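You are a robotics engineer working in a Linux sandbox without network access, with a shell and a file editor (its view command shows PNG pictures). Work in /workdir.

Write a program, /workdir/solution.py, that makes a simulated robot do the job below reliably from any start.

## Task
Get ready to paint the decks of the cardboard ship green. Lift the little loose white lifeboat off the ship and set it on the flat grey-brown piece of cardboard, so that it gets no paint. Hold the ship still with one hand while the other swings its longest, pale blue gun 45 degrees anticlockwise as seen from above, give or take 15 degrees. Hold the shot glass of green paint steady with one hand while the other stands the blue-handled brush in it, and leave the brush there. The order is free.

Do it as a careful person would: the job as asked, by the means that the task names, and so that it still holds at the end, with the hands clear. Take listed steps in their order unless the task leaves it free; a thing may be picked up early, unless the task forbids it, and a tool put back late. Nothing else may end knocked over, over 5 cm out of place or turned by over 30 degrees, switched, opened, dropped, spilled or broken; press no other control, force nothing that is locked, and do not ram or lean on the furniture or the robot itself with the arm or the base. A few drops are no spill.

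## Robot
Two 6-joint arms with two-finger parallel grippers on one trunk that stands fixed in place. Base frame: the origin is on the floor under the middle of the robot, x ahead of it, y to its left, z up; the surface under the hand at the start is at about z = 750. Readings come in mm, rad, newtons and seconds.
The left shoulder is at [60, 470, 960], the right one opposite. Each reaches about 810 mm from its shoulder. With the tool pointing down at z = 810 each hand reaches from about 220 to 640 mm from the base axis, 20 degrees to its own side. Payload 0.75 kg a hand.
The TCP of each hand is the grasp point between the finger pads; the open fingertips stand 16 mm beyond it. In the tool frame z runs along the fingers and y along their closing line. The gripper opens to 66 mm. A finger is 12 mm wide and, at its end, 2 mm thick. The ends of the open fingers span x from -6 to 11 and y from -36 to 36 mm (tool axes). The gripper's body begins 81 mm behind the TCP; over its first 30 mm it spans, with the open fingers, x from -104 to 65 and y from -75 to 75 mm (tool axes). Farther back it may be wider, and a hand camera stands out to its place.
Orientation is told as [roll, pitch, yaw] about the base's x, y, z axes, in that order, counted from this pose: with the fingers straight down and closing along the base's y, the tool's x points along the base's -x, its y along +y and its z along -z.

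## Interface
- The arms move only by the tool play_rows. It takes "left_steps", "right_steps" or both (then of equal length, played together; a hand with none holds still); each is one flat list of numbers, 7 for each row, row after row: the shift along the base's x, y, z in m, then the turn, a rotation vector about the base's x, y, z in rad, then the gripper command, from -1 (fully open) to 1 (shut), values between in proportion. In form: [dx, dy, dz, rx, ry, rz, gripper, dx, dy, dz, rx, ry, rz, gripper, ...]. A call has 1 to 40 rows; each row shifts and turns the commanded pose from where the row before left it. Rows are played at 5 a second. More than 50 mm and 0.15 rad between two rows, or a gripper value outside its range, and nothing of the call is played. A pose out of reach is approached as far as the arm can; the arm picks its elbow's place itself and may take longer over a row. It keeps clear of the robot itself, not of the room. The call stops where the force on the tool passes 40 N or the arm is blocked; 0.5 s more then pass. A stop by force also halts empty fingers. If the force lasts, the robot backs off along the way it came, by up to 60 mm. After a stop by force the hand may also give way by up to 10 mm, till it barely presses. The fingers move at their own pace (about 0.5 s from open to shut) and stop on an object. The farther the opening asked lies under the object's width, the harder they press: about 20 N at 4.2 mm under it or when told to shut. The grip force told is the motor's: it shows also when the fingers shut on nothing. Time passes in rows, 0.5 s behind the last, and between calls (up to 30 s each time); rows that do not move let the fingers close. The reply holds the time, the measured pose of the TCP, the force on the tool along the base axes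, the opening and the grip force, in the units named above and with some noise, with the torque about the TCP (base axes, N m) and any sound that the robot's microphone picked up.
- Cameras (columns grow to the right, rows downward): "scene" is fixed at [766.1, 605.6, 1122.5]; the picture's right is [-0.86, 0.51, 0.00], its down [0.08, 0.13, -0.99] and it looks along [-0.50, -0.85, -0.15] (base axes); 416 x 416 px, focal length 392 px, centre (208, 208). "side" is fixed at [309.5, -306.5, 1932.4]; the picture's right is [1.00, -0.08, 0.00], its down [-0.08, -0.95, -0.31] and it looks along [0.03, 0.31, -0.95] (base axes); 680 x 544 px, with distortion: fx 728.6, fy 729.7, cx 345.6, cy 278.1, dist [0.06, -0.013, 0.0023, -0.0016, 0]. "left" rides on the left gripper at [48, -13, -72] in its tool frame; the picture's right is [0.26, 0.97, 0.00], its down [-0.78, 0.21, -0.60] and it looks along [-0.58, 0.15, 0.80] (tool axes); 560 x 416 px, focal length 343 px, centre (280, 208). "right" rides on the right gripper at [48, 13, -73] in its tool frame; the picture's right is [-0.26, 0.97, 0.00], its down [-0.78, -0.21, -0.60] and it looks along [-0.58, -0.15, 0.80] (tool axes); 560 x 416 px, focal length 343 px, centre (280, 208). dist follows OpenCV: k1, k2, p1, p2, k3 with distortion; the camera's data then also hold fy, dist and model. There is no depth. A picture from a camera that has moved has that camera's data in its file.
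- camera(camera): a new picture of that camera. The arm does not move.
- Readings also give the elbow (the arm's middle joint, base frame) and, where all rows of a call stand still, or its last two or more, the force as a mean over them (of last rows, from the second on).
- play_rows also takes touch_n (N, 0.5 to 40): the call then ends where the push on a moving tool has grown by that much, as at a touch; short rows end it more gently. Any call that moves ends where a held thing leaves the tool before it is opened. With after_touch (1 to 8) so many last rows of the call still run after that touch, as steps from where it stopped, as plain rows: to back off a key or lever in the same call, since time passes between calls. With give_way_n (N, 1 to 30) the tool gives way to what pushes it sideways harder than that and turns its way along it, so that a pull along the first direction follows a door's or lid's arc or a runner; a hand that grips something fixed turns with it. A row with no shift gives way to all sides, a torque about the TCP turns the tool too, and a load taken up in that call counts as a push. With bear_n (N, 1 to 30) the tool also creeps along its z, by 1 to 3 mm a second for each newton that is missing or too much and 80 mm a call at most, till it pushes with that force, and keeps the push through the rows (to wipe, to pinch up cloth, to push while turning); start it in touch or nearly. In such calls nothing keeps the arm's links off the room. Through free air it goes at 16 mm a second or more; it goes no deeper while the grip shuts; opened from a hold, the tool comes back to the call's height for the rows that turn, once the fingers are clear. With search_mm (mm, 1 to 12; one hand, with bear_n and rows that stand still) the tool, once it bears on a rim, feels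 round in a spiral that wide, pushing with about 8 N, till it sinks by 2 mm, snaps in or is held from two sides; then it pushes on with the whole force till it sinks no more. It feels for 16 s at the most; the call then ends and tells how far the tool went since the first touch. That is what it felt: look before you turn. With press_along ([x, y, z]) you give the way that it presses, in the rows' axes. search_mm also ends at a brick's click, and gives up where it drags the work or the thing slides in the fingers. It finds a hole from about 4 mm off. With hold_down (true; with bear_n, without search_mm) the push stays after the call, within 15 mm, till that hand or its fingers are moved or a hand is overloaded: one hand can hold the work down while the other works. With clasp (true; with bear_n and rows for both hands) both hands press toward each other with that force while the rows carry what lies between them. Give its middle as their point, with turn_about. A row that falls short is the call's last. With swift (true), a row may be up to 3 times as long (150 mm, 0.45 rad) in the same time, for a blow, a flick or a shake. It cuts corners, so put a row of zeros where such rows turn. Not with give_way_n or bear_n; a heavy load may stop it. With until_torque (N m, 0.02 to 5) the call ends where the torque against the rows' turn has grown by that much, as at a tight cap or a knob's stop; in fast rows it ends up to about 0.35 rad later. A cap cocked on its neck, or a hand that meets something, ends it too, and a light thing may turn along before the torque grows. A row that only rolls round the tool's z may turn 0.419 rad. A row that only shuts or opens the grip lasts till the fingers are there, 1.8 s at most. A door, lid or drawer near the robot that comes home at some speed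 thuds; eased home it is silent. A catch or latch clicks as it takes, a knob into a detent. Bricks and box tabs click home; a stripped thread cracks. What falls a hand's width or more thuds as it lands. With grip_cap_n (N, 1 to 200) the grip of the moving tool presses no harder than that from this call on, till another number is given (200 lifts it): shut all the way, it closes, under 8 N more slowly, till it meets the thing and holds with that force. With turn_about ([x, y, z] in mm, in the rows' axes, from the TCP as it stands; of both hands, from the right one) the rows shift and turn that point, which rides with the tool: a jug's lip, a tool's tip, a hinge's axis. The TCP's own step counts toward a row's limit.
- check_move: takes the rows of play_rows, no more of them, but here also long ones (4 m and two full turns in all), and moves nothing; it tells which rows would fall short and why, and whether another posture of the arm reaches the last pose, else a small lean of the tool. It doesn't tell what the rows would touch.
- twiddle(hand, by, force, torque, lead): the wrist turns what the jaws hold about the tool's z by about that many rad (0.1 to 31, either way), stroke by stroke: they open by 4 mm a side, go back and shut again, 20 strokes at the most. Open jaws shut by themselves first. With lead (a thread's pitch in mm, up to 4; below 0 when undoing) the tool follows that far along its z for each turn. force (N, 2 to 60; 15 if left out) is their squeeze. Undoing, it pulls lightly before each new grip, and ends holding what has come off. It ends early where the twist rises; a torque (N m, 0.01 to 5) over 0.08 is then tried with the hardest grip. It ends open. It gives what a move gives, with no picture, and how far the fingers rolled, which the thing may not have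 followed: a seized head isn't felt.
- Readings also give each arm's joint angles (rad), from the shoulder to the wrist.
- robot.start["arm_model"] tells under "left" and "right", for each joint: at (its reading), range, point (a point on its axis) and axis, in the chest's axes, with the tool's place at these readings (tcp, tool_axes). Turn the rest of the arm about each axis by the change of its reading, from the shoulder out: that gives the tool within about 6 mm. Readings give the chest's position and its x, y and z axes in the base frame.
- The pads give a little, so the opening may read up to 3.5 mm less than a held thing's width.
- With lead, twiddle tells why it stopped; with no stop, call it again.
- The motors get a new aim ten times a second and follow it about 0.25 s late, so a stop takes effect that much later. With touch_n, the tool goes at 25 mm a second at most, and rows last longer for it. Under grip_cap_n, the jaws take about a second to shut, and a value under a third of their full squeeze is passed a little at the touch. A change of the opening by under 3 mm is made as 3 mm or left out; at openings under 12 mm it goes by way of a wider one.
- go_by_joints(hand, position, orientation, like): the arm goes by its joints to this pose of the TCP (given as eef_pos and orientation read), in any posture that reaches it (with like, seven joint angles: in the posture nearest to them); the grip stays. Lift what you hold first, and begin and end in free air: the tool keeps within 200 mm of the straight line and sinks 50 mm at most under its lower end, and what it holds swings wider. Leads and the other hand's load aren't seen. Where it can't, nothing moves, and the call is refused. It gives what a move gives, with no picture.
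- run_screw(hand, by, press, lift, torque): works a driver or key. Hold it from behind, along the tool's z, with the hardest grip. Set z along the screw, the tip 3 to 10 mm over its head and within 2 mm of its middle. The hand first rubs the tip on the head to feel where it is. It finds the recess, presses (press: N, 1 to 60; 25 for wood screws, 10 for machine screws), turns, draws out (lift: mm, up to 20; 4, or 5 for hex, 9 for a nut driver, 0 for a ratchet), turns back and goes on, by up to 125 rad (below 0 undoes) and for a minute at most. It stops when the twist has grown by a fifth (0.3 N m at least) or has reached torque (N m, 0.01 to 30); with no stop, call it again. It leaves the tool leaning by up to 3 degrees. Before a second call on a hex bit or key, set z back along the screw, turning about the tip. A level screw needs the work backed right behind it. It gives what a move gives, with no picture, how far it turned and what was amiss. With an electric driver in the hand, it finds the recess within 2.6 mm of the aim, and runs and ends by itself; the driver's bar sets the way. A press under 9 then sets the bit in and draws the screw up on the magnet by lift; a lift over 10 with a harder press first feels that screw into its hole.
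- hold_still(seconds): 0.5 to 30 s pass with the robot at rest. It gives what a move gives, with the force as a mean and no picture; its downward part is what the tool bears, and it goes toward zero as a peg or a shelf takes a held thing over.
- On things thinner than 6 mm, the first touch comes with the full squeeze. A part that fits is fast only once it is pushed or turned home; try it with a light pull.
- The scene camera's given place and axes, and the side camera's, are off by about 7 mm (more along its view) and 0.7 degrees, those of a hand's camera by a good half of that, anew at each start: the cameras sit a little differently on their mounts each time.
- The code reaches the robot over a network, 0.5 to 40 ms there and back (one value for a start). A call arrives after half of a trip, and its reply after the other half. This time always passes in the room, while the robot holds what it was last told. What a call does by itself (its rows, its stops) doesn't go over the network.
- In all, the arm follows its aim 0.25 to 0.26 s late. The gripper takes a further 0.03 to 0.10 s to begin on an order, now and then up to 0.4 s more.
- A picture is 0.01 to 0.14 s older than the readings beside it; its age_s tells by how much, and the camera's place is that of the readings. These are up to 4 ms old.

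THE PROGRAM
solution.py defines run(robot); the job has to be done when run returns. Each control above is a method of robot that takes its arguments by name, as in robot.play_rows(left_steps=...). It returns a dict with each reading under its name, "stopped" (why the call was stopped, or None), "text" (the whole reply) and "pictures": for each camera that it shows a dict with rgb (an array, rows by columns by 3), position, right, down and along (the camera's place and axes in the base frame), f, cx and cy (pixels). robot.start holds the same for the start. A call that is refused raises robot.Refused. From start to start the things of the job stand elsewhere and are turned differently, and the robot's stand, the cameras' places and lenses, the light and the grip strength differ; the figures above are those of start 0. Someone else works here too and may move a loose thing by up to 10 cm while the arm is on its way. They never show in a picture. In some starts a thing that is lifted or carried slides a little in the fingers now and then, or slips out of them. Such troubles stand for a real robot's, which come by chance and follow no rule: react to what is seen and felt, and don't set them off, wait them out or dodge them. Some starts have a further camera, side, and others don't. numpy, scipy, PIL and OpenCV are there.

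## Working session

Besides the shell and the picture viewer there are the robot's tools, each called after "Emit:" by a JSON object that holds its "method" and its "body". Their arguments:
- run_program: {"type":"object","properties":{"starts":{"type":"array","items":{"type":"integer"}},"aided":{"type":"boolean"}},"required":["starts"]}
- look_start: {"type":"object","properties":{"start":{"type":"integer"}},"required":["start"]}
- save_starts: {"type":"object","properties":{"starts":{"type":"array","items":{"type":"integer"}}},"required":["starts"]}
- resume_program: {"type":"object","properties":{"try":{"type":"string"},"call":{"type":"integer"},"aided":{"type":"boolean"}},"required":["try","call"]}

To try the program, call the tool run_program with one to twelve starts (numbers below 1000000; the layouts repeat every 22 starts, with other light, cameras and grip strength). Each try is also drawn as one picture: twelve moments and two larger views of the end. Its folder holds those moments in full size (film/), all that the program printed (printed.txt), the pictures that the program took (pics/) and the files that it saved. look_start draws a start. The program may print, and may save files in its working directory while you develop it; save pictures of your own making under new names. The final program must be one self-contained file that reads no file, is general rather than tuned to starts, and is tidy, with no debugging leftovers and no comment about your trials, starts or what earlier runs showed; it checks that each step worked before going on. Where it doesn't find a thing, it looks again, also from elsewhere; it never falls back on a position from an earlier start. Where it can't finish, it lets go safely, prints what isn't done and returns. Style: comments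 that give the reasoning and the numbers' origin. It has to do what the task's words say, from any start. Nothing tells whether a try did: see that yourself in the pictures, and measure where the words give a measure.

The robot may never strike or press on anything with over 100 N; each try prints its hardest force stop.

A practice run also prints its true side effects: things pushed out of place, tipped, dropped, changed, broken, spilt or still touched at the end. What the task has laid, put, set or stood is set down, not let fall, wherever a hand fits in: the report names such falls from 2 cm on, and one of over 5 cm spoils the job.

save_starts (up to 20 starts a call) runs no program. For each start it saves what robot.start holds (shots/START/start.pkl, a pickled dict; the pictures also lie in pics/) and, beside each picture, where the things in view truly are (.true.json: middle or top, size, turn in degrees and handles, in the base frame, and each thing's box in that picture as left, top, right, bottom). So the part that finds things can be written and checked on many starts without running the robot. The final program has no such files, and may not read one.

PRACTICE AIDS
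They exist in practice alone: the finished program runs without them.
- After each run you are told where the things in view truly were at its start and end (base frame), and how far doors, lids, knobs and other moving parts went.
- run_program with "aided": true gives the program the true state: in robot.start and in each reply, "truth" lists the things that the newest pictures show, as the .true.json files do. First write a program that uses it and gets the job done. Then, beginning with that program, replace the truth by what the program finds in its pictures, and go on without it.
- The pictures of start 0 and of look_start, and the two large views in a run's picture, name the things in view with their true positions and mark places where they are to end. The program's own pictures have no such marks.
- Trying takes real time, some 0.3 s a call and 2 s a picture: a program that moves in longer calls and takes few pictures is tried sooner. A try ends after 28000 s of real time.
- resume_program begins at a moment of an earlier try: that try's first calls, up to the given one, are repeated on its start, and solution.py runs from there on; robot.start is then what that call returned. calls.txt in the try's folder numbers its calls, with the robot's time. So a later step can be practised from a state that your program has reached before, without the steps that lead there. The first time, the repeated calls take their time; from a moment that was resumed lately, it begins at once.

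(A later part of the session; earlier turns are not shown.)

View /workdir/runs/036_start156/film.png

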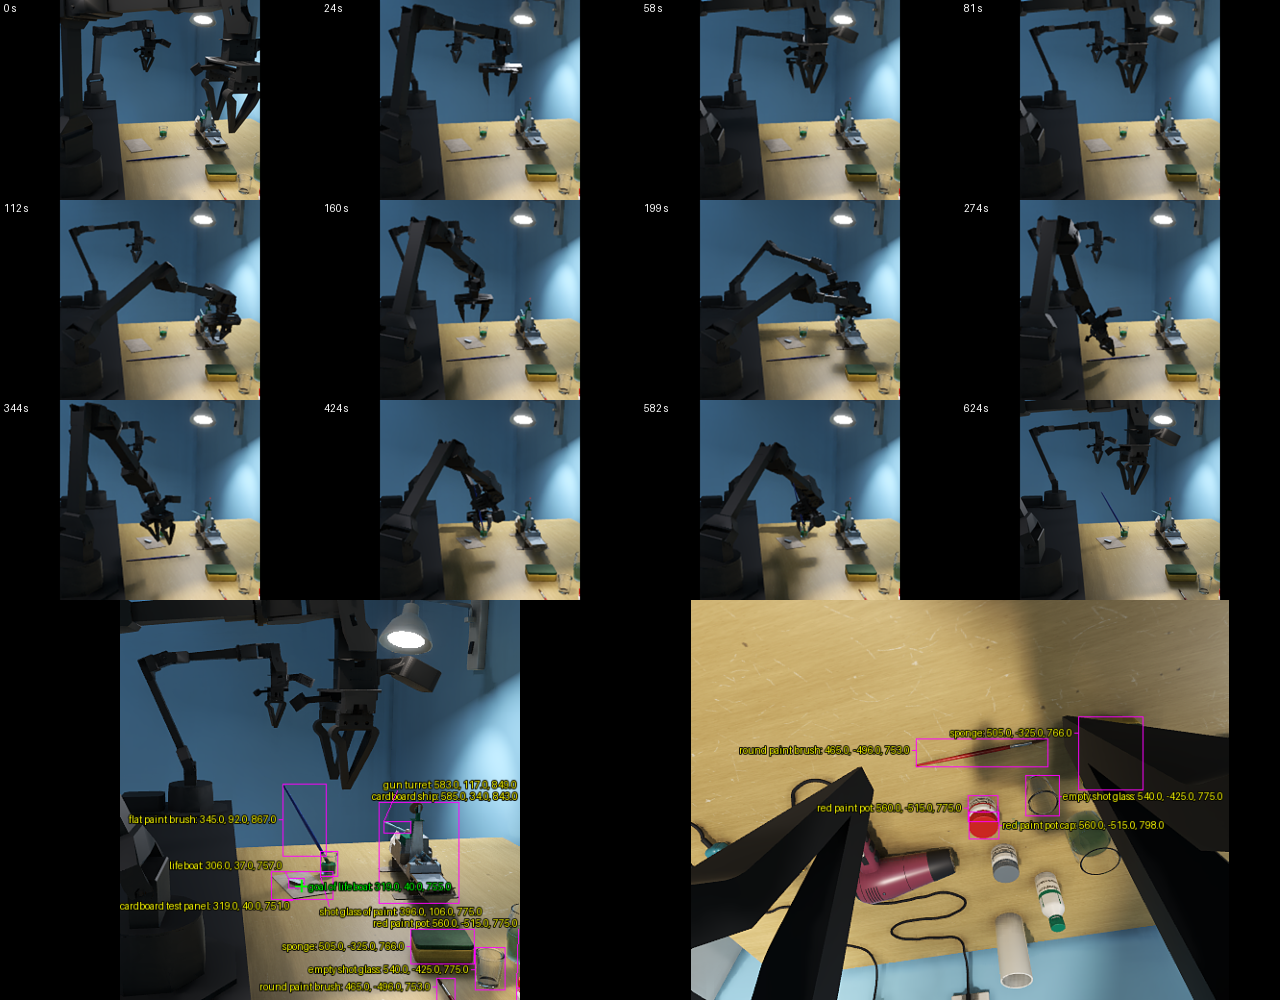

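```bash
cd /workdir; ls; wc -l src/*; cat src/g_job*
```

```text
__pycache__
dev
pics
runs
shots
solution.py
src
start0
view
  167 src/a_geometry.py
  377 src/b_views.py
  310 src/c_things.py
   82 src/d_room.py
  220 src/e_arm.py
  269 src/f_search.py
  465 src/g_job.py
 1890 total


# --------------------------------------------------------------------------------------
# The job. Wherever several poses are listed, the first one with room for the hand is taken.
# --------------------------------------------------------------------------------------

STANDOFF = 35.0  # the last look is from this far: near, but the fingers are still clear
# Grip forces (N): for the boat's pointed ends, which more would shoot out of the fingers; enough
# to hold but not to dent cardboard; and the full squeeze.
LIGHT, GENTLE, FIRM = 4.0, 10.0, 200.0
# What the fingers read when they hold each thing: its width (16, 38 to 45, 22, 7 and 42 mm),
# less up to 3.5 mm that the pads give.
WIDTHS = {"lifeboat": (8, 20), "lifeboat's ends": (34, 49), "ship": (16, 28), "brush": (3, 10),
          "glass": (35, 45)}


def low_grasp(point, axes, height):
    """The pose whose fingertips are centred over a point, their low corners this far above it."""
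    pose = pose_with(TIP, point, axes)
    corners = pose.to_base(FINGER_OUTLINE[1:3])
    return pose.shifted((point[2] + height - corners[:, 2].min()) * UP)


def straight_in(pose):
    """A way in along the fingers: where the hand takes its last look, and where it ends."""
    return backed(pose, STANDOFF), pose


def stands(brush):
    """Whether the brush was found, and with its bristles down."""
    return brush is not None and brush.R[2, 0] < -0.5


def worked(action, *arguments):
    try:
        action(*arguments)
    except Trouble as trouble:
        print("Trouble:", trouble)
        return False
    return True


class Job:
    """The right hand carries things and holds the ship, whose stern lies on its side; the left
    hand swings the gun and holds the glass."""

    def __init__(self, robot):
        calibration = Calibration({hand: Chain(robot.start, hand) for hand in ("right", "left")})
        self.room = Room(table=standing(0, 0, TABLE, 0), stand=standing(0, 0, TABLE, 0))
        self.arms = self.right, self.left = [Arm(robot, hand, calibration, self.room)
                                             for hand in calibration.chains]
        self.right.other, self.left.other = self.left, self.right
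        self.eyes = Eyes(self.arms, calibration, self.room)
        self.gun_goal = None

    def close_in(self, arm, name, plan, gap):
        """Brings the fingers round a thing, on the way in that plan gives for where it is. The
        thing may have been moved meanwhile, so the hand looks again from close by."""
        for _ in range(5):
            lookout, pose = plan()
            arm.set_gap(FULL_GAP)
            arm.travel(backed(lookout, STANDOFF))
            arm.line(lookout, step=6)
            seen = self.eyes.note(name, [self.eyes.look(arm)])
            if seen:
                start, end = plan()
                distance, angle = end.apart(pose)
                if distance < 8 and angle < 8 * DEG:  # so much can be made good on the way in
                    arm.set_gap(gap)
                    arm.approach(end, start)
                    return
            arm.line(backed(lookout, STANDOFF))
            if not seen:
                self.eyes.search(name, arm)
        raise Trouble(f"the {name} is never where it was seen before")

    def room_for(self, arm, way, gap, without=()):
        """The leeway of close_in on this way in. Farther out the hand is less exact."""
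        lookout, pose = way
        return min(arm.leeway([pose, pose.toward(lookout, 0.5)], gap, without),
                   arm.leeway([lookout], FULL_GAP, without, 5),
                   arm.leeway([backed(lookout, STANDOFF)], FULL_GAP, without, 15))

    def shut_on(self, arm, name, force):
        arm.relax()
        arm.set_gap(0, grip_cap_n=force)
        self.check_hold(arm, name)

    def check_hold(self, arm, name):
        if not WIDTHS[name][0] < arm.gap < WIDTHS[name][1]:
            raise Trouble(f"the {arm.hand} fingers are {arm.gap:.0f} mm apart, not on the {name}")

    def release(self, arm, gap):
        arm.set_gap(gap)
        arm.unload()
        arm.line(backed(arm.pose, 2 * STANDOFF), step=6)

    # ---- The lifeboat ----

    BOAT_GAP = 28.0  # 6 mm to spare on each side, and narrow enough to fit beside the ship's rail
    BOAT_LIFT = 17.0  # over the rail (6 mm), with 10 mm for the arm's sag

    def boat_grasp(self):
        """Across the boat, the fingers leaning toward the bow so that the hand clears the mast.
        They end 2 mm over the deck: a push there would tip the ship on its feet."""
        arm, boat = self.right, self.room["lifeboat"]
        along = heading(boat)
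        along += np.pi * (np.cos(along - arm.bearing(boat.p) - 30 * DEG) < 0)
        poses = (low_grasp(boat.p + shift * level(along), aim(along + flip, tilt * DEG), 2)
                 for flip in (0, np.pi) for shift in (0, -6, 6, -12, 12)
                 for tilt in (25, 35, 15, 45, 0))
        return best_of(map(straight_in, poses), lambda way: self.room_for(arm, way, self.BOAT_GAP),
                       "to grasp the lifeboat")

    def ends_grasp(self):
        """By bow and stern, which stand out most near the boat's top. The fingers come from the
        top's side as far as there is room: so much less remains for the wrist to roll it."""
        arm, boat = self.right, self.room["lifeboat"]
        ends, ground = boat.to_base([0, 0, 8.5]), under(boat.to_base(BOAT_CORNERS))[2]
        leans = [aim(heading(boat) + side * DEG, tilt * DEG)
                 for side in (90, -90) for tilt in range(-18, 19, 6)]
        leans.sort(key=lambda axes: tuple(np.round(boat.R[:, 2] @ axes, 2)[::-2]))

        def way(axes):  # the fingertips pass through the ends' line till they are over the ground
            height = low_grasp(ground * UP, axes, 1.2).to_base(TIP)[2]
            return straight_in(backed(pose_with(TIP, ends, axes), (ends[2] - height) / axes[2, 2]))

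        return best_of(map(way, leans), lambda way: self.room_for(arm, way, FULL_GAP),
                       "to right the lifeboat")

    def boat_place(self, gap):
        """The hand's pose with the boat on the panel, as near its middle as there is room for, and
        as near upright as the hand can lean before its bracket or camera nears the table."""
        arm, panel, tool = self.right, self.room["panel"], self.right.pose
        azimuth = azimuth_of(tool.R[:, 1]) - 90 * DEG + arm.bearing(panel.p) - arm.bearing(tool.p)
        tilt = np.clip(np.arctan2(*-arm.held.R[::2, 2]), -40 * DEG, 50 * DEG)
        spots = sorted(itertools.product((0, 20, -20, 35, -35), (0, 12, -12)), key=np.linalg.norm)

        def poses():
            for turns in ((0, -15, 15, -30, 30, -45, 45), range(60, 301, 15)):
                for spot, more in itertools.product(spots, turns):
                    axes = aim(azimuth + more * DEG, tilt)
                    foot = under(arm.held.to_base(BOAT_CORNERS) @ axes.T)
                    yield Pose(panel.to_base([*spot, PANEL + 1]) - foot, axes)

        def leeway(pose):
            in_and_out = [pose.shifted(20 * UP), pose, backed(pose, 2 * STANDOFF)]
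            return arm.leeway(in_and_out, gap, ["table"], 12)

        return best_of(poses(), leeway, "to set the lifeboat down")

    def lift_boat(self):
        """Clear of what it lies on; first astern, if it lies under the small guns."""
        arm, grasp, astern = self.right, self.right.pose, -self.room["ship"].R[:, 0]

        def leeway(shift):
            return arm.leeway([grasp.shifted(shift * astern + self.BOAT_LIFT * UP)], margin=6)

        shift = best_of(range(0, 41, 10), leeway, "to lift the lifeboat")
        if shift:
            arm.line(grasp.shifted(shift * astern + 4 * UP), step=4)
        arm.line(grasp.shifted(shift * astern + self.BOAT_LIFT * UP), step=4)

    def carry_low(self, end):
        """Sideways off the ship, then down and on close over the table, round what is in the way:
        whatever happens, the boat has not far to fall."""
        arm, start = self.right, self.right.pose
        onward, margin = azimuth_of(end.p - start.p), min(12, arm.clearance(arm.joints) - 1)

        def routes():
            for rise, distance, veer in itertools.product(
                    (0, 60), (0, 90, 130, 180), (0, 30, -30, 60, -60, 90)):
                out = start.shifted(distance * level(onward + veer * DEG))
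                down = out.shifted((end.p[2] + rise - out.p[2]) * UP)
                yield [start, out, down, end.shifted(rise * UP), end]

        def leeway(route):
            poses = [pose for a, b in zip(route, route[1:]) for pose in between(a, b, 20)]
            return arm.leeway(poses, margin=margin)

        try:
            route = best_of(routes(), leeway, "to carry the lifeboat")
        except Trouble:  # the wrist may have to turn the long way round
            return arm.travel(end)
        for a, b in zip(route, route[1:]):
            if max(a.apart(b)) > 0.01:
                arm.line(b, step=14)

    def boat_is_aboard(self):
        return self.room["lifeboat"].p[2] > self.room["table"].p[2] + DECK / 2

    def boat_is_on_panel(self):
        panel = self.eyes.note("panel", [self.eyes.last]) or self.eyes.search("panel", self.right)
        ends = panel.to_own(self.room["lifeboat"].to_base([(-22, 0, 0), (22, 0, 0)]))
        return (np.abs(ends[:, :2]) < PANEL_HALF - 8).all()

    def seek_boat(self, fallen):
        """The boat is too small for the survey, so it is sought from close by where it may be."""
        if fallen:  # the way it lay in the fingers tells nothing now
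            self.room["lifeboat"] = standing(*self.room["lifeboat"].p, 0)
        deck = self.room["ship"].carry(AFT_DECK)
        seen = worked(self.eyes.search, "lifeboat", self.right, deck, self.room["panel"])
        tipped = None
        if fallen and not (seen and self.boat_is_aboard()):
            tipped = self.eyes.tipped_boat(self.right, seen)
        if tipped:
            self.room["lifeboat"] = tipped
        elif not seen:
            raise Trouble("the lifeboat is lost")

    def carry_boat(self, grasp, part, gap, force):
        arm = self.right
        self.close_in(arm, "lifeboat", grasp, gap)
        self.shut_on(arm, part, force)
        arm.load("lifeboat")
        place = self.boat_place(gap)
        self.lift_boat()
        self.carry_low(place.shifted(20 * UP))
        self.check_hold(arm, part)
        arm.approach(place)
        self.release(arm, gap)
        arm.set_gap(FULL_GAP)

    def move_lifeboat(self):
        """A boat that has slipped out of the fingers may have tipped over. Rolled back by over 31
        degrees from its side, or 60 from its top, it settles on the next face by its own weight."""
        if "panel" not in self.room:
            self.eyes.search("panel", self.right)
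        fallen = "lifeboat" in self.room  # then an earlier go has gone wrong
        for _ in range(4):
            self.seek_boat(fallen)
            if not upright(self.room["lifeboat"]):
                self.carry_boat(self.ends_grasp, "lifeboat's ends", FULL_GAP, LIGHT)
            elif self.boat_is_aboard() or not self.boat_is_on_panel():
                self.carry_boat(self.boat_grasp, "lifeboat", self.BOAT_GAP, GENTLE)
            else:
                return
        raise Trouble("the lifeboat is not seen to lie upright within the cardboard's edges")

    # ---- The gun ----

    TOWER_GAP = 44.0  # the tower is 22 mm wide
    BARREL_GAPS = 26.0, 13.0  # to go round the barrel, and to push it without squeezing it

    def gun_angle(self):
        return wrap(heading(self.room["gun"]) - heading(self.room["ship"]))

    def tower_grasp(self):
        """From astern round the tower, between the bridge (105 mm up) and the platform (147)."""
        arm, tower = self.right, self.room["tower"]
        poses = (pose_with(np.array([2, 0, 5]), tower.to_base([-11, 1.5, 125]),
                           aim(heading(tower) - skew * DEG, tilt * DEG))
                 for skew in (0, 4, 8) for tilt in (65, 60, 70))
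        return best_of(map(straight_in, poses), lambda way: self.room_for(arm, way, self.TOWER_GAP),
                       "to hold the ship")

    def straddle(self, angle, axes):
        """The pose with the barrel, were it turned on by an angle, 10 mm deep between the fingers
        and 20 mm from its muzzle. Only the axes' roll changes, to keep the fingers along it."""
        gun, ahead = self.room["gun"].carry(standing(0, 0, 0, angle)), axes[:, 2]
        across = unit(np.cross(gun.R @ (barrel(1) - barrel(0)), ahead))
        across *= np.sign(across @ axes[:, 1])
        rolled = np.c_[np.cross(across, ahead), across, ahead]
        return pose_with(TIP - [0, 0, 10], gun.to_base(barrel(55)), rolled)

    def push_barrel(self):
        """The fingers lead the barrel round its arc loosely, so they can't strain its pivot."""
        arm, (wide, narrow) = self.left, self.BARREL_GAPS
        angle = self.gun_goal - self.gun_angle()
        facing = heading(self.room["gun"]) + angle / 2 + np.pi

        def leeway(axes):
            ways = (straight_in(self.straddle(share * angle, axes)) for share in (0, 0.5, 1))
            return min(self.room_for(arm, way, wide, ["gun"]) for way in ways)

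        axes = best_of((aim(facing + more * DEG, tilt * DEG) for more in (0, 10, 20, 30, 40)
                        for tilt in (35, 45, 52)), leeway, "to swing the gun")
        self.close_in(arm, "gun", lambda: straight_in(self.straddle(0, axes)), wide)
        arm.set_gap(narrow)
        angle = self.gun_goal - self.gun_angle()
        play = np.sign(angle) * 3 * DEG  # the barrel lags by that much between the fingers
        arc = [self.straddle(part, axes) for part in np.linspace(0, angle + play, 14)[1:]]
        try:
            arm.follow([arm.posture(pose) for pose in arc], learn=0.7)
        finally:
            self.room["gun"] = self.room["gun"].carry(standing(0, 0, 0, angle))
        self.release(arm, wide)
        arm.set_gap(FULL_GAP)

    def swing_gun(self):
        if self.gun_goal is None:
            if "gun" not in self.room:
                self.eyes.search("gun", self.left)
            self.gun_goal = self.gun_angle() + 45 * DEG
        self.room["tower"] = self.eyes.search("ship", self.right)
        self.close_in(self.right, "tower", self.tower_grasp, self.TOWER_GAP)
        self.shut_on(self.right, "ship", GENTLE)
        for _ in range(3):
            self.push_barrel()
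            self.eyes.search("gun", self.left)
            off = abs(self.gun_goal - self.gun_angle())
            if off < 7 * DEG:  # half of what is allowed
                self.release(self.right, self.TOWER_GAP)
                return
        raise Trouble(f"the gun is still {off / DEG:.0f} degrees off")

    # ---- The brush ----

    BRUSH_GAP = 30.0  # 11 mm to spare on each side
    BRUSH_FREE = 44.0  # wide enough to leave the leaning brush without touching it

    def brush_grasp(self):
        """Like a pen, near its balance point: the fingers lean toward the bristles. They end just
        over the table, so as to reach below the round handle's middle."""
        arm, brush = self.right, self.room["brush"]

        def leeway(way):
            return self.room_for(arm, way, self.BRUSH_GAP, ["brush"])

        points = (brush.to_base([along, 0, -BRUSH_AXIS]) for along in (10, -10, 30, -35, 45, -60))
        poses = (low_grasp(point, aim(heading(brush), tilt * DEG), 0.8)
                 for point in points for tilt in (25, 32, 18, 10, 0))
        return best_of(map(straight_in, poses), leeway, "to grasp the brush")

    def glass_grasp(self, azimuth, tilt):
        """From the side, so that the mouth stays free. The last look is a steeper one: from the
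        rim's own height there is no telling how far away the glass is."""
        middle = self.room["glass"].to_base([0, 0, 34])
        return (pose_with(np.array([-5, 0, 55]), middle, aim(azimuth, 32 * DEG)),
                pose_with(np.array([3, 0, 4]), middle, aim(azimuth, tilt)))

    def dip_poses(self, spin, toward):
        """The right hand's poses with the brush over the glass (50 mm high), upright in it, and
        leaning nearly as it will rest, its tip just over the glass's thick bottom."""
        upright = np.c_[-UP, np.cross(level(spin), -UP), level(spin)]
        held, poses = self.right.held, []
        for back, height, lean in ((0, 72, 0), (0, 30, 0), (6, 12, 26 * DEG)):
            axes = turn(lean * np.cross(UP, level(toward))) @ upright @ held.R.T
            tip = self.room["glass"].p - back * level(toward) + height * UP
            poses.append(pose_with(held.to_base(BRUSH_TIP), tip, axes))
        return poses

    def dip_plan(self):
        """Directions for both hands that leave them the most room. The brush is to lean along
        the fingers' closing line, so that it follows a finger onto the rim as they open."""
        right, left, glass = self.right, self.left, self.room["glass"]
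        apart = ["glass", "table", "other arm"]
        holds = []
        for more, tilt in itertools.product(range(-60, 61, 15), (64, 56)):
            direction = left.bearing(glass.p) + more * DEG, tilt * DEG
            lookout, pose = self.glass_grasp(*direction)
            in_and_out = [lookout, lookout.toward(pose, 0.5), pose, backed(pose, 2 * STANDOFF)]
            spare = left.leeway(in_and_out, FULL_GAP, apart)
            if spare > 0:
                holds.append((spare, direction, left.spheres(left.solve(pose), FULL_GAP)))
        best, most = None, 0
        for spin, side in itertools.product(every(10), (0, np.pi)):
            poses = self.dip_poses(spin, spin + side)
            spare = right.leeway(poses + [backed(poses[-1], 2 * STANDOFF)], self.BRUSH_FREE, apart)
            if spare > most:
                spheres = np.concatenate([right.spheres(right.solve(pose), self.BRUSH_FREE)
                                          for pose in poses])
                # The brush's tip itself is meant to come between the left hand's fingers.
                spheres = spheres[np.linalg.norm(spheres[:, :3] - glass.p, axis=1) > 100]
                for hold_spare, direction, hold in holds:
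                    least = min(spare, hold_spare, gap_between(spheres, hold))
                    if least > most:
                        best, most = ((spin, spin + side), direction), least
        if best is None:
            raise Trouble("there is no room to stand the brush in the glass")
        return best

    def pick_up_brush(self):
        arm = self.right
        self.close_in(arm, "brush", self.brush_grasp, self.BRUSH_GAP)
        self.shut_on(arm, "brush", FIRM)
        arm.load("brush")
        # The pads have drawn it into their middle plane. It is round, so its z may as well be
        # their closing line.
        along, across = unit(arm.held.R[:, 0] * [1, 0, 1]), [0, 1, 0]
        arm.held = Pose(arm.held.p * [1, 0, 1], np.c_[along, np.cross(across, along), across])
        arm.line(arm.pose.shifted(60 * UP), step=6)
        self.check_hold(arm, "brush")

    def hold_glass(self, direction):
        arm = self.left
        self.close_in(arm, "glass", lambda: self.glass_grasp(*direction), FULL_GAP)
        self.shut_on(arm, "glass", GENTLE)
        # The fingers have drawn the glass midway between them.
        glass, across = self.room["glass"], arm.pose.R[:, 1] * [1, 1, 0]
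        self.room["glass"] = glass.shifted(across * (across @ (arm.pose.p - glass.p)))

    def insert_brush(self, dip):
        """Leans the brush in the glass. It may have slid on the way: the hand's own camera shows
        a turn, and the other hand's shows how deep it is."""
        arm = self.right
        arm.travel(self.dip_poses(*dip)[0].shifted(30 * UP))
        self.check_hold(arm, "brush")
        angle = self.eyes.brush_turn(arm)
        if abs(angle) > 5 * DEG:  # less may be an error of measurement, and still hits the mouth
            pads = arm.held.to_own(TIP) * [1, 0, 0]
            arm.held = arm.held.carry(pose_with(pads, pads, about_z(angle)))
        over, inside, _ = self.dip_poses(*dip)
        arm.line(over, step=6)
        arm.approach(inside, over)
        arm.held = arm.held.shifted(self.eyes.brush_shift(arm))
        arm.approach(self.dip_poses(*dip)[-1])

    def stand_brush(self):
        right, left = self.right, self.left
        left.park()
        if "glass" not in self.room:
            self.eyes.search("glass", right)
        if stands(self.eyes.search("brush", right)):
            return
        self.pick_up_brush()
        dip, direction = self.dip_plan()
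        self.hold_glass(direction)
        self.insert_brush(dip)
        for gap in (14, 20, 27, 35):  # by steps, so that it sinks against the rim without a knock
            right.set_gap(gap)
        self.release(right, self.BRUSH_FREE)
        right.set_gap(FULL_GAP)
        self.release(left, FULL_GAP)
        if not stands(self.eyes.note("brush", [self.eyes.look(arm) for arm in self.arms])):
            raise Trouble("the brush is not seen to stand in the glass")

    # ---- All of it ----

    def let_go(self, arm):
        """After trouble: lays back what the hand still carries, opens it and withdraws it."""
        arm.rest()  # fingers that have just lost their hold are still closing
        if arm.cargo and arm.gap > WIDTHS[arm.cargo][0]:
            arm.retrace()
        arm.unload()
        if arm.grip > -1 or arm.clearance(arm.joints) < 10:
            self.release(arm, min(arm.gap + 20, FULL_GAP))
        arm.set_gap(FULL_GAP)

    def attempt(self, step, times):
        """Whether the step worked at one of so many goes."""
        for _ in range(times):
            if worked(step):
                return True
            for arm in self.arms:
                if not worked(self.let_go, arm):  # the cargo may slip out on its way back
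                    worked(self.let_go, arm)
        return False

    def work(self):
        """Returns what is not done. The lifeboat goes first, as it lies where the hand holds the
        ship from; the brush comes last, as it then stands high and is easily knocked."""
        steps = {"the lifeboat is not on the cardboard": self.move_lifeboat,
                 "the gun is not swung by 45 degrees": self.swing_gun,
                 "the brush does not stand in the glass": self.stand_brush}
        if self.attempt(self.eyes.survey, 2):
            steps = {what: step for what, step in steps.items() if not self.attempt(step, 8)}
        for arm in self.arms:
            self.attempt(arm.park, 2)
        return list(steps)


def run(robot):
    undone = Job(robot).work()
    print("Not done: " + "; ".join(undone) + "." if undone else "All steps are done and checked.")
```

```bash
cd /workdir; cat src/a_geometry.py src/f_search.py
```

```text
"""Gets the cardboard ship ready for painting: the lifeboat onto the piece of cardboard (the
"panel"), the long gun swung by 45 degrees, and the brush into the glass.

The arms are soft and lie degrees away from their readings, and the things are small. So the
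program first calibrates both arms by their own cameras and finds the things in the same
pictures. It looks again from close by before every grasp, and at the result after every step.
If that is not right, the hands let go and the step begins anew from what is then seen.
The fixed cameras are not used: one is not always there, and the other is too coarse.
"""
import contextlib
import itertools
from collections import namedtuple

import cv2
import numpy as np
from scipy.ndimage import map_coordinates
from scipy.optimize import least_squares
from scipy.spatial.transform import Rotation


class Trouble(Exception):
    """A step did not work; the text says what was seen or felt."""


# --------------------------------------------------------------------------------------
# Geometry. Lengths are in mm and angles in rad, in the base frame unless said otherwise.
# --------------------------------------------------------------------------------------

DEG = np.pi / 180
UP = np.array([0.0, 0.0, 1.0])
TOOL_DOWN = np.diag([-1.0, 1.0, -1.0])  # the tool's axes at orientation [0, 0, 0]


def unit(v):
    return np.asarray(v, float) / np.linalg.norm(v)


def turn(vector):
    """Rotation matrix of a rotation vector."""
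    return cv2.Rodrigues(np.asarray(vector, float))[0]


def turn_vector(matrix):
    return Rotation.from_matrix(matrix).as_rotvec()


def about_y(angle):
    c, s = np.cos(angle), np.sin(angle)
    return np.array([[c, 0, s], [0, 1, 0], [-s, 0, c]])


def about_z(angle):
    c, s = np.cos(angle), np.sin(angle)
    return np.array([[c, -s, 0], [s, c, 0], [0, 0, 1]])


def level(azimuth):
    """Horizontal unit vector."""
    return np.array([np.cos(azimuth), np.sin(azimuth), 0.0])


def azimuth_of(v):
    return np.arctan2(v[1], v[0])


def wrap(angle):
    return (angle + np.pi) % (2 * np.pi) - np.pi


def aim(azimuth, tilt, roll=0.0):
    """Tool axes for fingers that lean by tilt from straight down toward azimuth. Without
    roll they close level, and the hand's camera is on the low, near side."""
    return about_z(azimuth) @ about_y(-tilt) @ about_z(roll) @ TOOL_DOWN


class Pose(namedtuple("Pose", "p R")):
    """Origin and axes of a frame."""

    def to_base(self, points):
        return np.asarray(points, float) @ self.R.T + self.p

    def to_own(self, points):
        return (np.asarray(points, float) - self.p) @ self.R

    def carry(self, own):
        """The pose in the base frame of a frame that is fixed in this one."""
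        return Pose(self.to_base(own.p), self.R @ own.R)

    def relate(self, other):
        """The pose of another frame in this one."""
        return Pose(self.to_own(other.p), self.R.T @ other.R)

    def shifted(self, by):
        return Pose(self.p + by, self.R)

    def toward(self, other, share):
        return Pose(self.p + share * (other.p - self.p),
                    turn(share * turn_vector(other.R @ self.R.T)) @ self.R)

    def apart(self, other):
        """Distance and angle between two poses."""
        return np.linalg.norm(other.p - self.p), np.linalg.norm(turn_vector(other.R @ self.R.T))


def pose_with(own_point, base_point, axes):
    """The pose with these axes that brings a point of its own to a point of the base frame."""
    return Pose(np.asarray(base_point, float) - axes @ own_point, axes)


JOINTS = [0, 1, 3, 4, 5, 6]  # of the seven readings, the third belongs to no joint


class Chain:
    """An arm's kinematics: waist, shoulder, elbow and a spherical wrist (roll, pitch, roll)."""

    def __init__(self, start, hand):
        model = start["arm_model"][hand]
        points = np.array(model["point"])[JOINTS]
        at = np.array(model["at"])[JOINTS]
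        mirror = np.sign(model["axis"][0][2])
        upper = points[2] - points[1]
        self.signs = np.array([mirror, 1, 1, mirror, 1, mirror])
        self.limits = np.array(model["range"])[JOINTS]
        self.shoulder = points[1] + np.round(start["chest position"])
        self.upper = np.linalg.norm(upper)
        # The upper arm is cranked: its line from shoulder to elbow leans off the shoulder's angle.
        self.crank = np.arctan2(upper @ level(mirror * at[0]), upper[2]) - at[1]
        self.fore = np.linalg.norm(points[4] - points[2])
        self.hand = np.linalg.norm(model["tcp"] - points[4])

    def links(self, joints):
        """The tool's pose, and a point and the axis of every joint."""
        q = joints * self.signs
        waist = about_z(q[0])
        elbow = self.shoulder + self.upper * (waist @ about_y(q[1] + self.crank))[:, 2]
        fore = waist @ about_y(q[1] + q[2]) @ about_z(q[3])
        wrist = elbow + self.fore * fore[:, 2]
        tool = fore @ about_y(q[4]) @ about_z(q[5])
        points = np.array([self.shoulder, self.shoulder, elbow, wrist, wrist, wrist])
        axes = np.array([UP, waist[:, 1], waist[:, 1], fore[:, 2], fore[:, 1], tool[:, 2]])
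        return Pose(wrist + self.hand * tool[:, 2], tool), points, axes * self.signs[:, None]

    def pose(self, joints):
        return self.links(joints)[0]

    def solve(self, pose):
        """Joint angles with the wrist bent the way it is at the start; None if out of reach."""
        reach = pose.p - self.hand * pose.R[:, 2] - self.shoulder
        cosine = (reach @ reach - self.upper ** 2 - self.fore ** 2) / (2 * self.upper * self.fore)
        if abs(cosine) >= 1:
            return None
        bend, waist = np.arccos(cosine), azimuth_of(reach)
        upper = (np.arctan2(np.hypot(*reach[:2]), reach[2])
                 - np.arctan2(self.fore * np.sin(bend), self.upper + self.fore * cosine))
        rest = (about_z(waist) @ about_y(upper + bend)).T @ pose.R
        wrist = (np.arctan2(rest[1, 2], rest[0, 2]), np.arccos(np.clip(rest[2, 2], -1, 1)),
                 np.arctan2(rest[2, 1], -rest[2, 0]))
        return self.signs * [waist, upper - self.crank, bend + self.crank, *wrist]

    def ease(self, joints):
        """How far (rad) a posture is from the joints' stops and from a straight elbow or wrist. The
        margins cover the joints' offsets (to 6 degrees in the wrist) and their commands' lead."""
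        if joints is None:
            return -np.inf
        stops = np.minimum(joints - self.limits[:, 0], self.limits[:, 1] - joints)
        stops -= [0.08, 0.045, 0.06, 0.13, 0.13, 0.13]
        return min(stops.min(), joints[2] - self.crank - 0.3, joints[4] - 0.3)


# --------------------------------------------------------------------------------------
# Looking for the things.
# --------------------------------------------------------------------------------------

# Where the right hand looks from at first, mirrored for the left: place, then azimuth, tilt
# and roll in degrees. All are well over the mast, and each joint turns between them.
SURVEY = [((290, -230, 1030), 70, -12, 0), ((330, -190, 1010), 50, 5, -40),
          ((400, -260, 1020), 100, 12, 10), ((330, -50, 1015), 5, 10, 20),
          ((260, -90, 1040), 60, -15, 50), ((350, -340, 1050), 20, -8, -20)]
# The part of the table in front of both arms: its middle and half its size.
FIELD, FIELD_REACH = (430, -60), (290, 340)
MOVED = (120, 120)  # someone may move a thing by 10 cm
# The point of each thing to look at, and from how far all that is needed of it is in the picture.
SIGHTS = {"ship": ((-70, 0, 70), 170), "tower": ((-70, 0, 70), 170), "gun": (barrel(45), 150),
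          "lifeboat": ((0, 0, 0), 140), "panel": ((0, 0, 0), 170), "brush": ((60, 0, 0), 190),
          "glass": ((0, 0, 25), 150)}


def every(step, whole=360):
    """Headings in steps of so many degrees."""
    return np.arange(0, whole, step) * DEG


class Eyes:
    """Keeps the room up to date. Each finder takes views, a centre and a reach, and gives the
    thing's pose or None. The least fits lie about midway between those of the thing in a poor
    view and those of the best other spot on the table."""

    def __init__(self, arms, calibration, room):
        self.arms, self.calibration, self.room = arms, calibration, room
        self.last = None  # the newest view
        self.finders = {"ship": self.ship, "tower": self.tower, "gun": self.gun,
                        "lifeboat": self.lifeboat, "panel": self.panel,
                        "brush": self.brush, "glass": self.glass}

    def on_table(self, place):
        return np.array([place[0], place[1], self.calibration.table])

    def ground(self, place):
        """The point of the table or the panel under a place."""
        covered = (np.abs(self.room["panel"].to_own(place)[:2]) < PANEL_HALF).all()
        return self.on_table(place) + covered * PANEL * UP

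    def ship(self, views, centre, reach):
        near, near_fit = self.room.get("ship"), 0
        if near:
            # Seen end on, it fits nearly as well a few mm ahead or astern; the toll keeps it put.
            near, near_fit = SHIP_EDGES.fit(views, near, (6, 6, 0), 3 * DEG, 2, toll=0.02)
        if near_fit < 0.55:
            reach = np.add(reach, 150)  # the centre may be that of a part at either end
            pose, rough = SHIP_COLOURS.spot(views, self.on_table(centre), reach, every(4), 4)
            pose, fit = SHIP_EDGES.fit(views, pose, (12, 12, 0), 5 * DEG, 3)
            if rough > 0.6 and fit > max(0.42, near_fit + 0.15):
                return pose
        return near if near_fit > 0.3 else None

    def tower(self, views, centre, reach):
        """From close astern it hides the rest. Its pose is the ship's, shifted sideways to fit."""
        pose, fit = TOWER_EDGES.fit(views, self.room["ship"], (0, 6, 0), 0, 1)
        return pose if fit > 0.6 else self.note("ship", views)

    def gun(self, views, centre, reach):
        # From ahead, few of the ship's edges show; a barrel that fits vouches for its last place.
        ship = self.ship(views, centre, reach) or self.room.get("ship")
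        if ship:
            pivot = Pose(ship.to_base(GUN_PIVOT), ship.R)
            pose, _ = BARREL.fit(views, pivot, (0, 0, 0), 100 * DEG, 2)
            pose, fit = BARREL.fit(views, pose, (0, 3, 0), 0, 1)
            if fit > 0.3:
                self.room["ship"] = ship
                return pose

    def boat_places(self, views, centre, reach):
        """Where the lifeboat may lie: on the aft deck, on the panel, or fallen on the table. Each
        place is given by the views that show some of it, its middle and half its size."""
        def shows(view, point):  # unhidden, and from so near that the boat would be 50 pixels long
            return (view.sees(point) and np.linalg.norm(view.camera.p - point) < 300
                    and self.room.clearance(rod(view.camera.p, point, 0, 30)) > 0)

        def place(middle, half_x, half_y):
            points = middle.to_base([(x, 0, 10) for x in (-half_x, 0, half_x)])
            near = [view for view in views if any(shows(view, point) for point in points)]
            return near, middle, (half_x, half_y, 0)

        near, *_ = place(self.room["ship"].carry(AFT_DECK), 36, 20)
        if near and self.note("ship", views):  # the deck is where these views show it
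            yield place(self.room["ship"].carry(AFT_DECK), 36, 20)
        if "panel" in self.room:
            yield place(self.room["panel"].shifted(PANEL * UP), 66, 40)
        spot, _ = BOAT_COLOURS.spot(views, self.on_table(centre), reach, every(10, 180), 2)
        yield place(spot, 6, 6)

    def boat_lie(self, views, guesses, *limits):
        """Fits pairs of a Solid and the frame that it stands in; gives the best pose and its fit.
        The brush's and the ship's edges fit nearly as well, but the boat can't lie inside them."""
        best = None, 0
        for lie, foot in guesses:
            foot, fit = lie.fit(views, foot, *limits)
            pose = foot.carry(lie.pose)
            inside = -self.room.clearance(moved(LOADS["lifeboat"], pose), ["table"])
            if fit > best[1] and inside < 3:
                best = pose, fit
        return best

    def lifeboat(self, views, centre, reach):
        last = self.room.get("lifeboat")
        if last and not upright(last):  # one view can't tell how it lies, only where
            feet = end_for_end(standing(*self.ground(last.to_base([0, 0, 5])), heading(last)))
            guesses = [(lie, foot) for lie in BOAT_LIES for foot in feet
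                       if upright(last.relate(foot.carry(lie.pose)))]
            pose, fit = self.boat_lie(views, guesses, (40, 40, 0), 10 * DEG, 2, 0.002)
            if fit > 0.3:
                return pose
        for near, middle, extent in self.boat_places(views, centre, reach):
            pose, rough = BOAT_HULL.fit(near, middle, extent, np.pi, 2)
            pose, fit = BOAT_EDGES.best_fit(near, end_for_end(pose), (5, 4, 0), 12 * DEG, 1)
            top = pose.to_base(BOAT_WHITE)
            white = [sample(view.shade("white"), view.pixels(top)) > 0.5 for view in near]
            if (rough + fit) / 2 > 0.53 and np.mean(white) > 0.5:
                return pose

    def tipped_boat(self, arm, seen):
        """The boat's pose if it has tipped over. Seen from one side it may then still pass for
        upright, so each way to lie is fitted to views from three. If it has not been seen since it
        fell, it is sought 8 cm round; square by square, as only the fine fit tells it for sure."""
        place, views = self.ground(self.room["lifeboat"].p), []
        for pose in self.viewpoints(arm, place, SIGHTS["lifeboat"][1]):
            arm.travel(pose)
            views.append(self.look(arm))
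        lies, steps = (BOAT_LIES, [0]) if seen else (BOAT_LIES[1:], [-60, -20, 20, 60])
        guesses = ((lie, standing(*self.ground(place + [x, y, 0]), 0))
                   for lie, x, y in itertools.product(lies, steps, steps))
        pose, fit = self.boat_lie(views, guesses, (20, 20, 0), np.pi, 3)
        return pose if fit > 0.42 and not upright(pose) else None

    def panel(self, views, centre, reach):
        pose, fit = PANEL_COLOURS.spot(views, self.on_table(centre), reach, every(5, 180), 3)
        if "panel" in self.room:
            # A view of only a part fits many places; the last one stands unless it fits worse.
            last = self.room["panel"]
            near, near_fit = PANEL_COLOURS.spot(views, last.p, (5, 5), [heading(last)], 3)
            if near_fit > fit - 0.05:
                pose, fit = near, near_fit
        return pose if fit > 0.22 else None

    def brush(self, views, centre, reach):
        last = self.room.get("brush")
        if last and last.p[2] > self.calibration.table + 20:  # once lifted, it may be in the glass
            glass = standing(*self.room["glass"].p, heading(last) + np.pi)
            pose, fit = LEANING_HANDLE.fit(views, glass, (6, 6, 0), np.pi, 2, toll=0.001)
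            if fit > 0.5:
                return pose.carry(LEANING)
        spot, _ = BRUSH_COLOURS.spot(views, self.on_table(centre), reach, every(2), 2)
        # By its colour, the paint in the glass may pass for the bristles: try the last place too.
        guesses = (standing(*self.on_table(guess.p) + BRUSH_AXIS * UP, heading(guess))
                   for guess in filter(None, (spot, last)))
        pose, fit = BRUSH_RODS.best_fit(views, guesses, (6, 4, 0), 2 * DEG, 1)
        # Unless the bristles are seen, the handle alone may be taken the wrong way round.
        if fit > 0.35 and BRISTLES.fit(views, pose)[1] > 0.3:
            return pose

    def glass(self, views, centre, reach):
        pose, rough = GLASS_COLOURS.spot(views, self.on_table(centre), reach, [0], 2)
        pose, fit = GLASS_EDGES.fit(views, pose, (8, 8, 0), 0, 1)
        return pose if rough > 0.3 and fit > 0.4 else None

    def brush_turn(self, arm):
        """The angle by which the brush has turned between the right hand's pads, to 3 degrees.
        The camera sits some 13 mm beside their middle plane, so the handle's line in its picture
        tells it."""
        view, mount = self.look(arm), self.calibration.mount(arm.hand)
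        rows = np.arange(3, 115)  # these show the handle behind the fingertips
        blue = (view.shade("blue")[rows] > 0.5).astype(np.uint8)
        _, blots = cv2.connectedComponents(blue)
        handle = blots == 1 + np.bincount(blots.ravel(), minlength=2)[1:].argmax()
        if handle.any(1).mean() < 0.9:
            raise Trouble("the brush's handle is not seen between the fingers")
        rows, handle = rows[handle.any(1)], handle[handle.any(1)]
        # The edge away from the camera tells the most. The colour's border there shifts with the
        # light; the straight line of steepest change near it does not.
        nudges = np.array(list(itertools.product(np.arange(-6, 6.1, 0.2), repeat=2)))
        lines = np.polyval(np.polyfit(rows, handle.argmax(1), 1), rows)
        lines = lines + np.linspace(*nudges.T, len(rows), axis=1)
        slope = np.linalg.norm(cv2.Sobel(blur(view.rgb.astype(np.float32), 0.7), -1, 1, 0), axis=2)
        edge = lines[sample(slope, np.dstack(np.broadcast_arrays(lines, rows))).sum(1).argmax()]
        rays = np.c_[(np.c_[edge, rows][[0, -1]] - view.centre) / view.focal, [1, 1]] @ mount.R.T
        back, front = arm.held.to_own(mount.p - rays * mount.p[1] / rays[:, 1:2])
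        # The handle's taper of 1.15 degrees counts the more, the flatter that plane is seen.
        slant = np.linalg.norm(unit(np.cross(*rays))[::2])
        return azimuth_of(front - back) + 1.15 * DEG / slant

    def brush_shift(self, arm):
        """How far the brush lies off its place in the hand, as the other hand's camera sees it."""
        view, brush = self.look(arm.other), arm.pose.carry(arm.held)
        along, ferrule = brush.R[:, 0], brush.to_base(FERRULE)
        across = unit(np.cross(view.camera.p - ferrule, along))
        frame = Pose(ferrule, np.c_[along, across, np.cross(along, across)])
        found, fit = FERRULE_RODS.fit([view], frame, (18, 12, 0), 15 * DEG, 1.5, toll=0.005)
        if fit < 0.22:
            raise Trouble("the brush is not seen to enter the glass")
        return (found.p - ferrule) @ arm.pose.R

    def tour(self, arm, round_):
        """Brings the hand to each of the survey's viewpoints; each round has other ones."""
        for (x, y, z), azimuth, tilt, roll in SURVEY:
            place = np.array([x, arm.side * (y + 10) - 10, z + 15 * round_])
            angles = np.array([arm.side * (azimuth - 12 * round_), tilt, arm.side * roll])
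            arm.travel(Pose(place, aim(*angles * DEG)))
            yield

    def survey(self):
        """Calibrates both arms and finds what stands on the table."""
        views, names = [], ("ship", "gun", "panel", "brush", "glass")
        for round_ in range(3):
            for arm in self.arms:
                arm.other.park()
                views += [arm.picture() for _ in self.tour(arm, round_)]
            self.arms[-1].park()
            self.calibration.start(views)
            self.room["table"] = standing(0, 0, self.calibration.table, 0)
            # A good calibration leaves the fingertips about 1 mm in doubt.
            sound = all(self.calibration.uncertainty(arm.hand, arm.joints) < 3 for arm in self.arms)
            if sound and all([self.note(name, views, FIELD, FIELD_REACH) for name in names]):
                return
        if not sound or "ship" not in self.room:
            raise Trouble("the cameras don't show the table and the ship well enough")

    def note(self, name, views, centre=None, reach=MOVED):
        """Seeks a thing in these views, near its last place unless told otherwise."""
        pose = self.finders[name](views, self.room[name].p if centre is None else centre, reach)
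        if pose:
            self.room[name] = pose
        return pose

    def look(self, arm):
        """A view from where the hand is. It also tells more exactly where that is."""
        view = self.last = arm.picture()
        self.calibration.add(view)
        arm.bias = self.calibration.tool_in(view).p - arm.chain.pose(arm.joints).p
        return view

    def viewpoints(self, arm, point, distance):
        """Poses that have a point about this far ahead of the fingers, in the free part of the
        picture: one from each of three sides, as far as there is room."""
        for farther, aside in ((1, 15), (1.4, -15), (1.2, 50)):
            ahead = np.array([-0.35, 0, 1]) * farther * distance
            azimuths = arm.bearing(point) + arm.side * (aside + np.array([0, 20, -20, 40])) * DEG
            poses = (pose_with(ahead, point, aim(azimuth, tilt * DEG))
                     for azimuth in azimuths for tilt in (20, 35, 5, 45))
            with contextlib.suppress(Trouble):
                yield best_of(poses, lambda pose: arm.leeway([pose], margin=TRANSIT), "to look")

    def search(self, name, arm, *elsewhere):
        """Looks round a thing's last place and any others given, then over the whole field."""
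        views, (point, distance) = [], SIGHTS[name]
        for place in filter(None, [self.room.get(name), *elsewhere]):
            for pose in self.viewpoints(arm, place.to_base(point), distance):
                arm.travel(pose)
                views.append(self.look(arm))
                if self.note(name, views[-1:], place.p):
                    return self.room[name]
                if len(views) > 1 and self.note(name, views, place.p, (250, 250)):
                    return self.room[name]
        views += [self.look(arm) for _ in self.tour(arm, 0)]
        if not self.note(name, views, FIELD, FIELD_REACH):
            raise Trouble(f"the {name} is not to be seen")
        return self.room[name]
```

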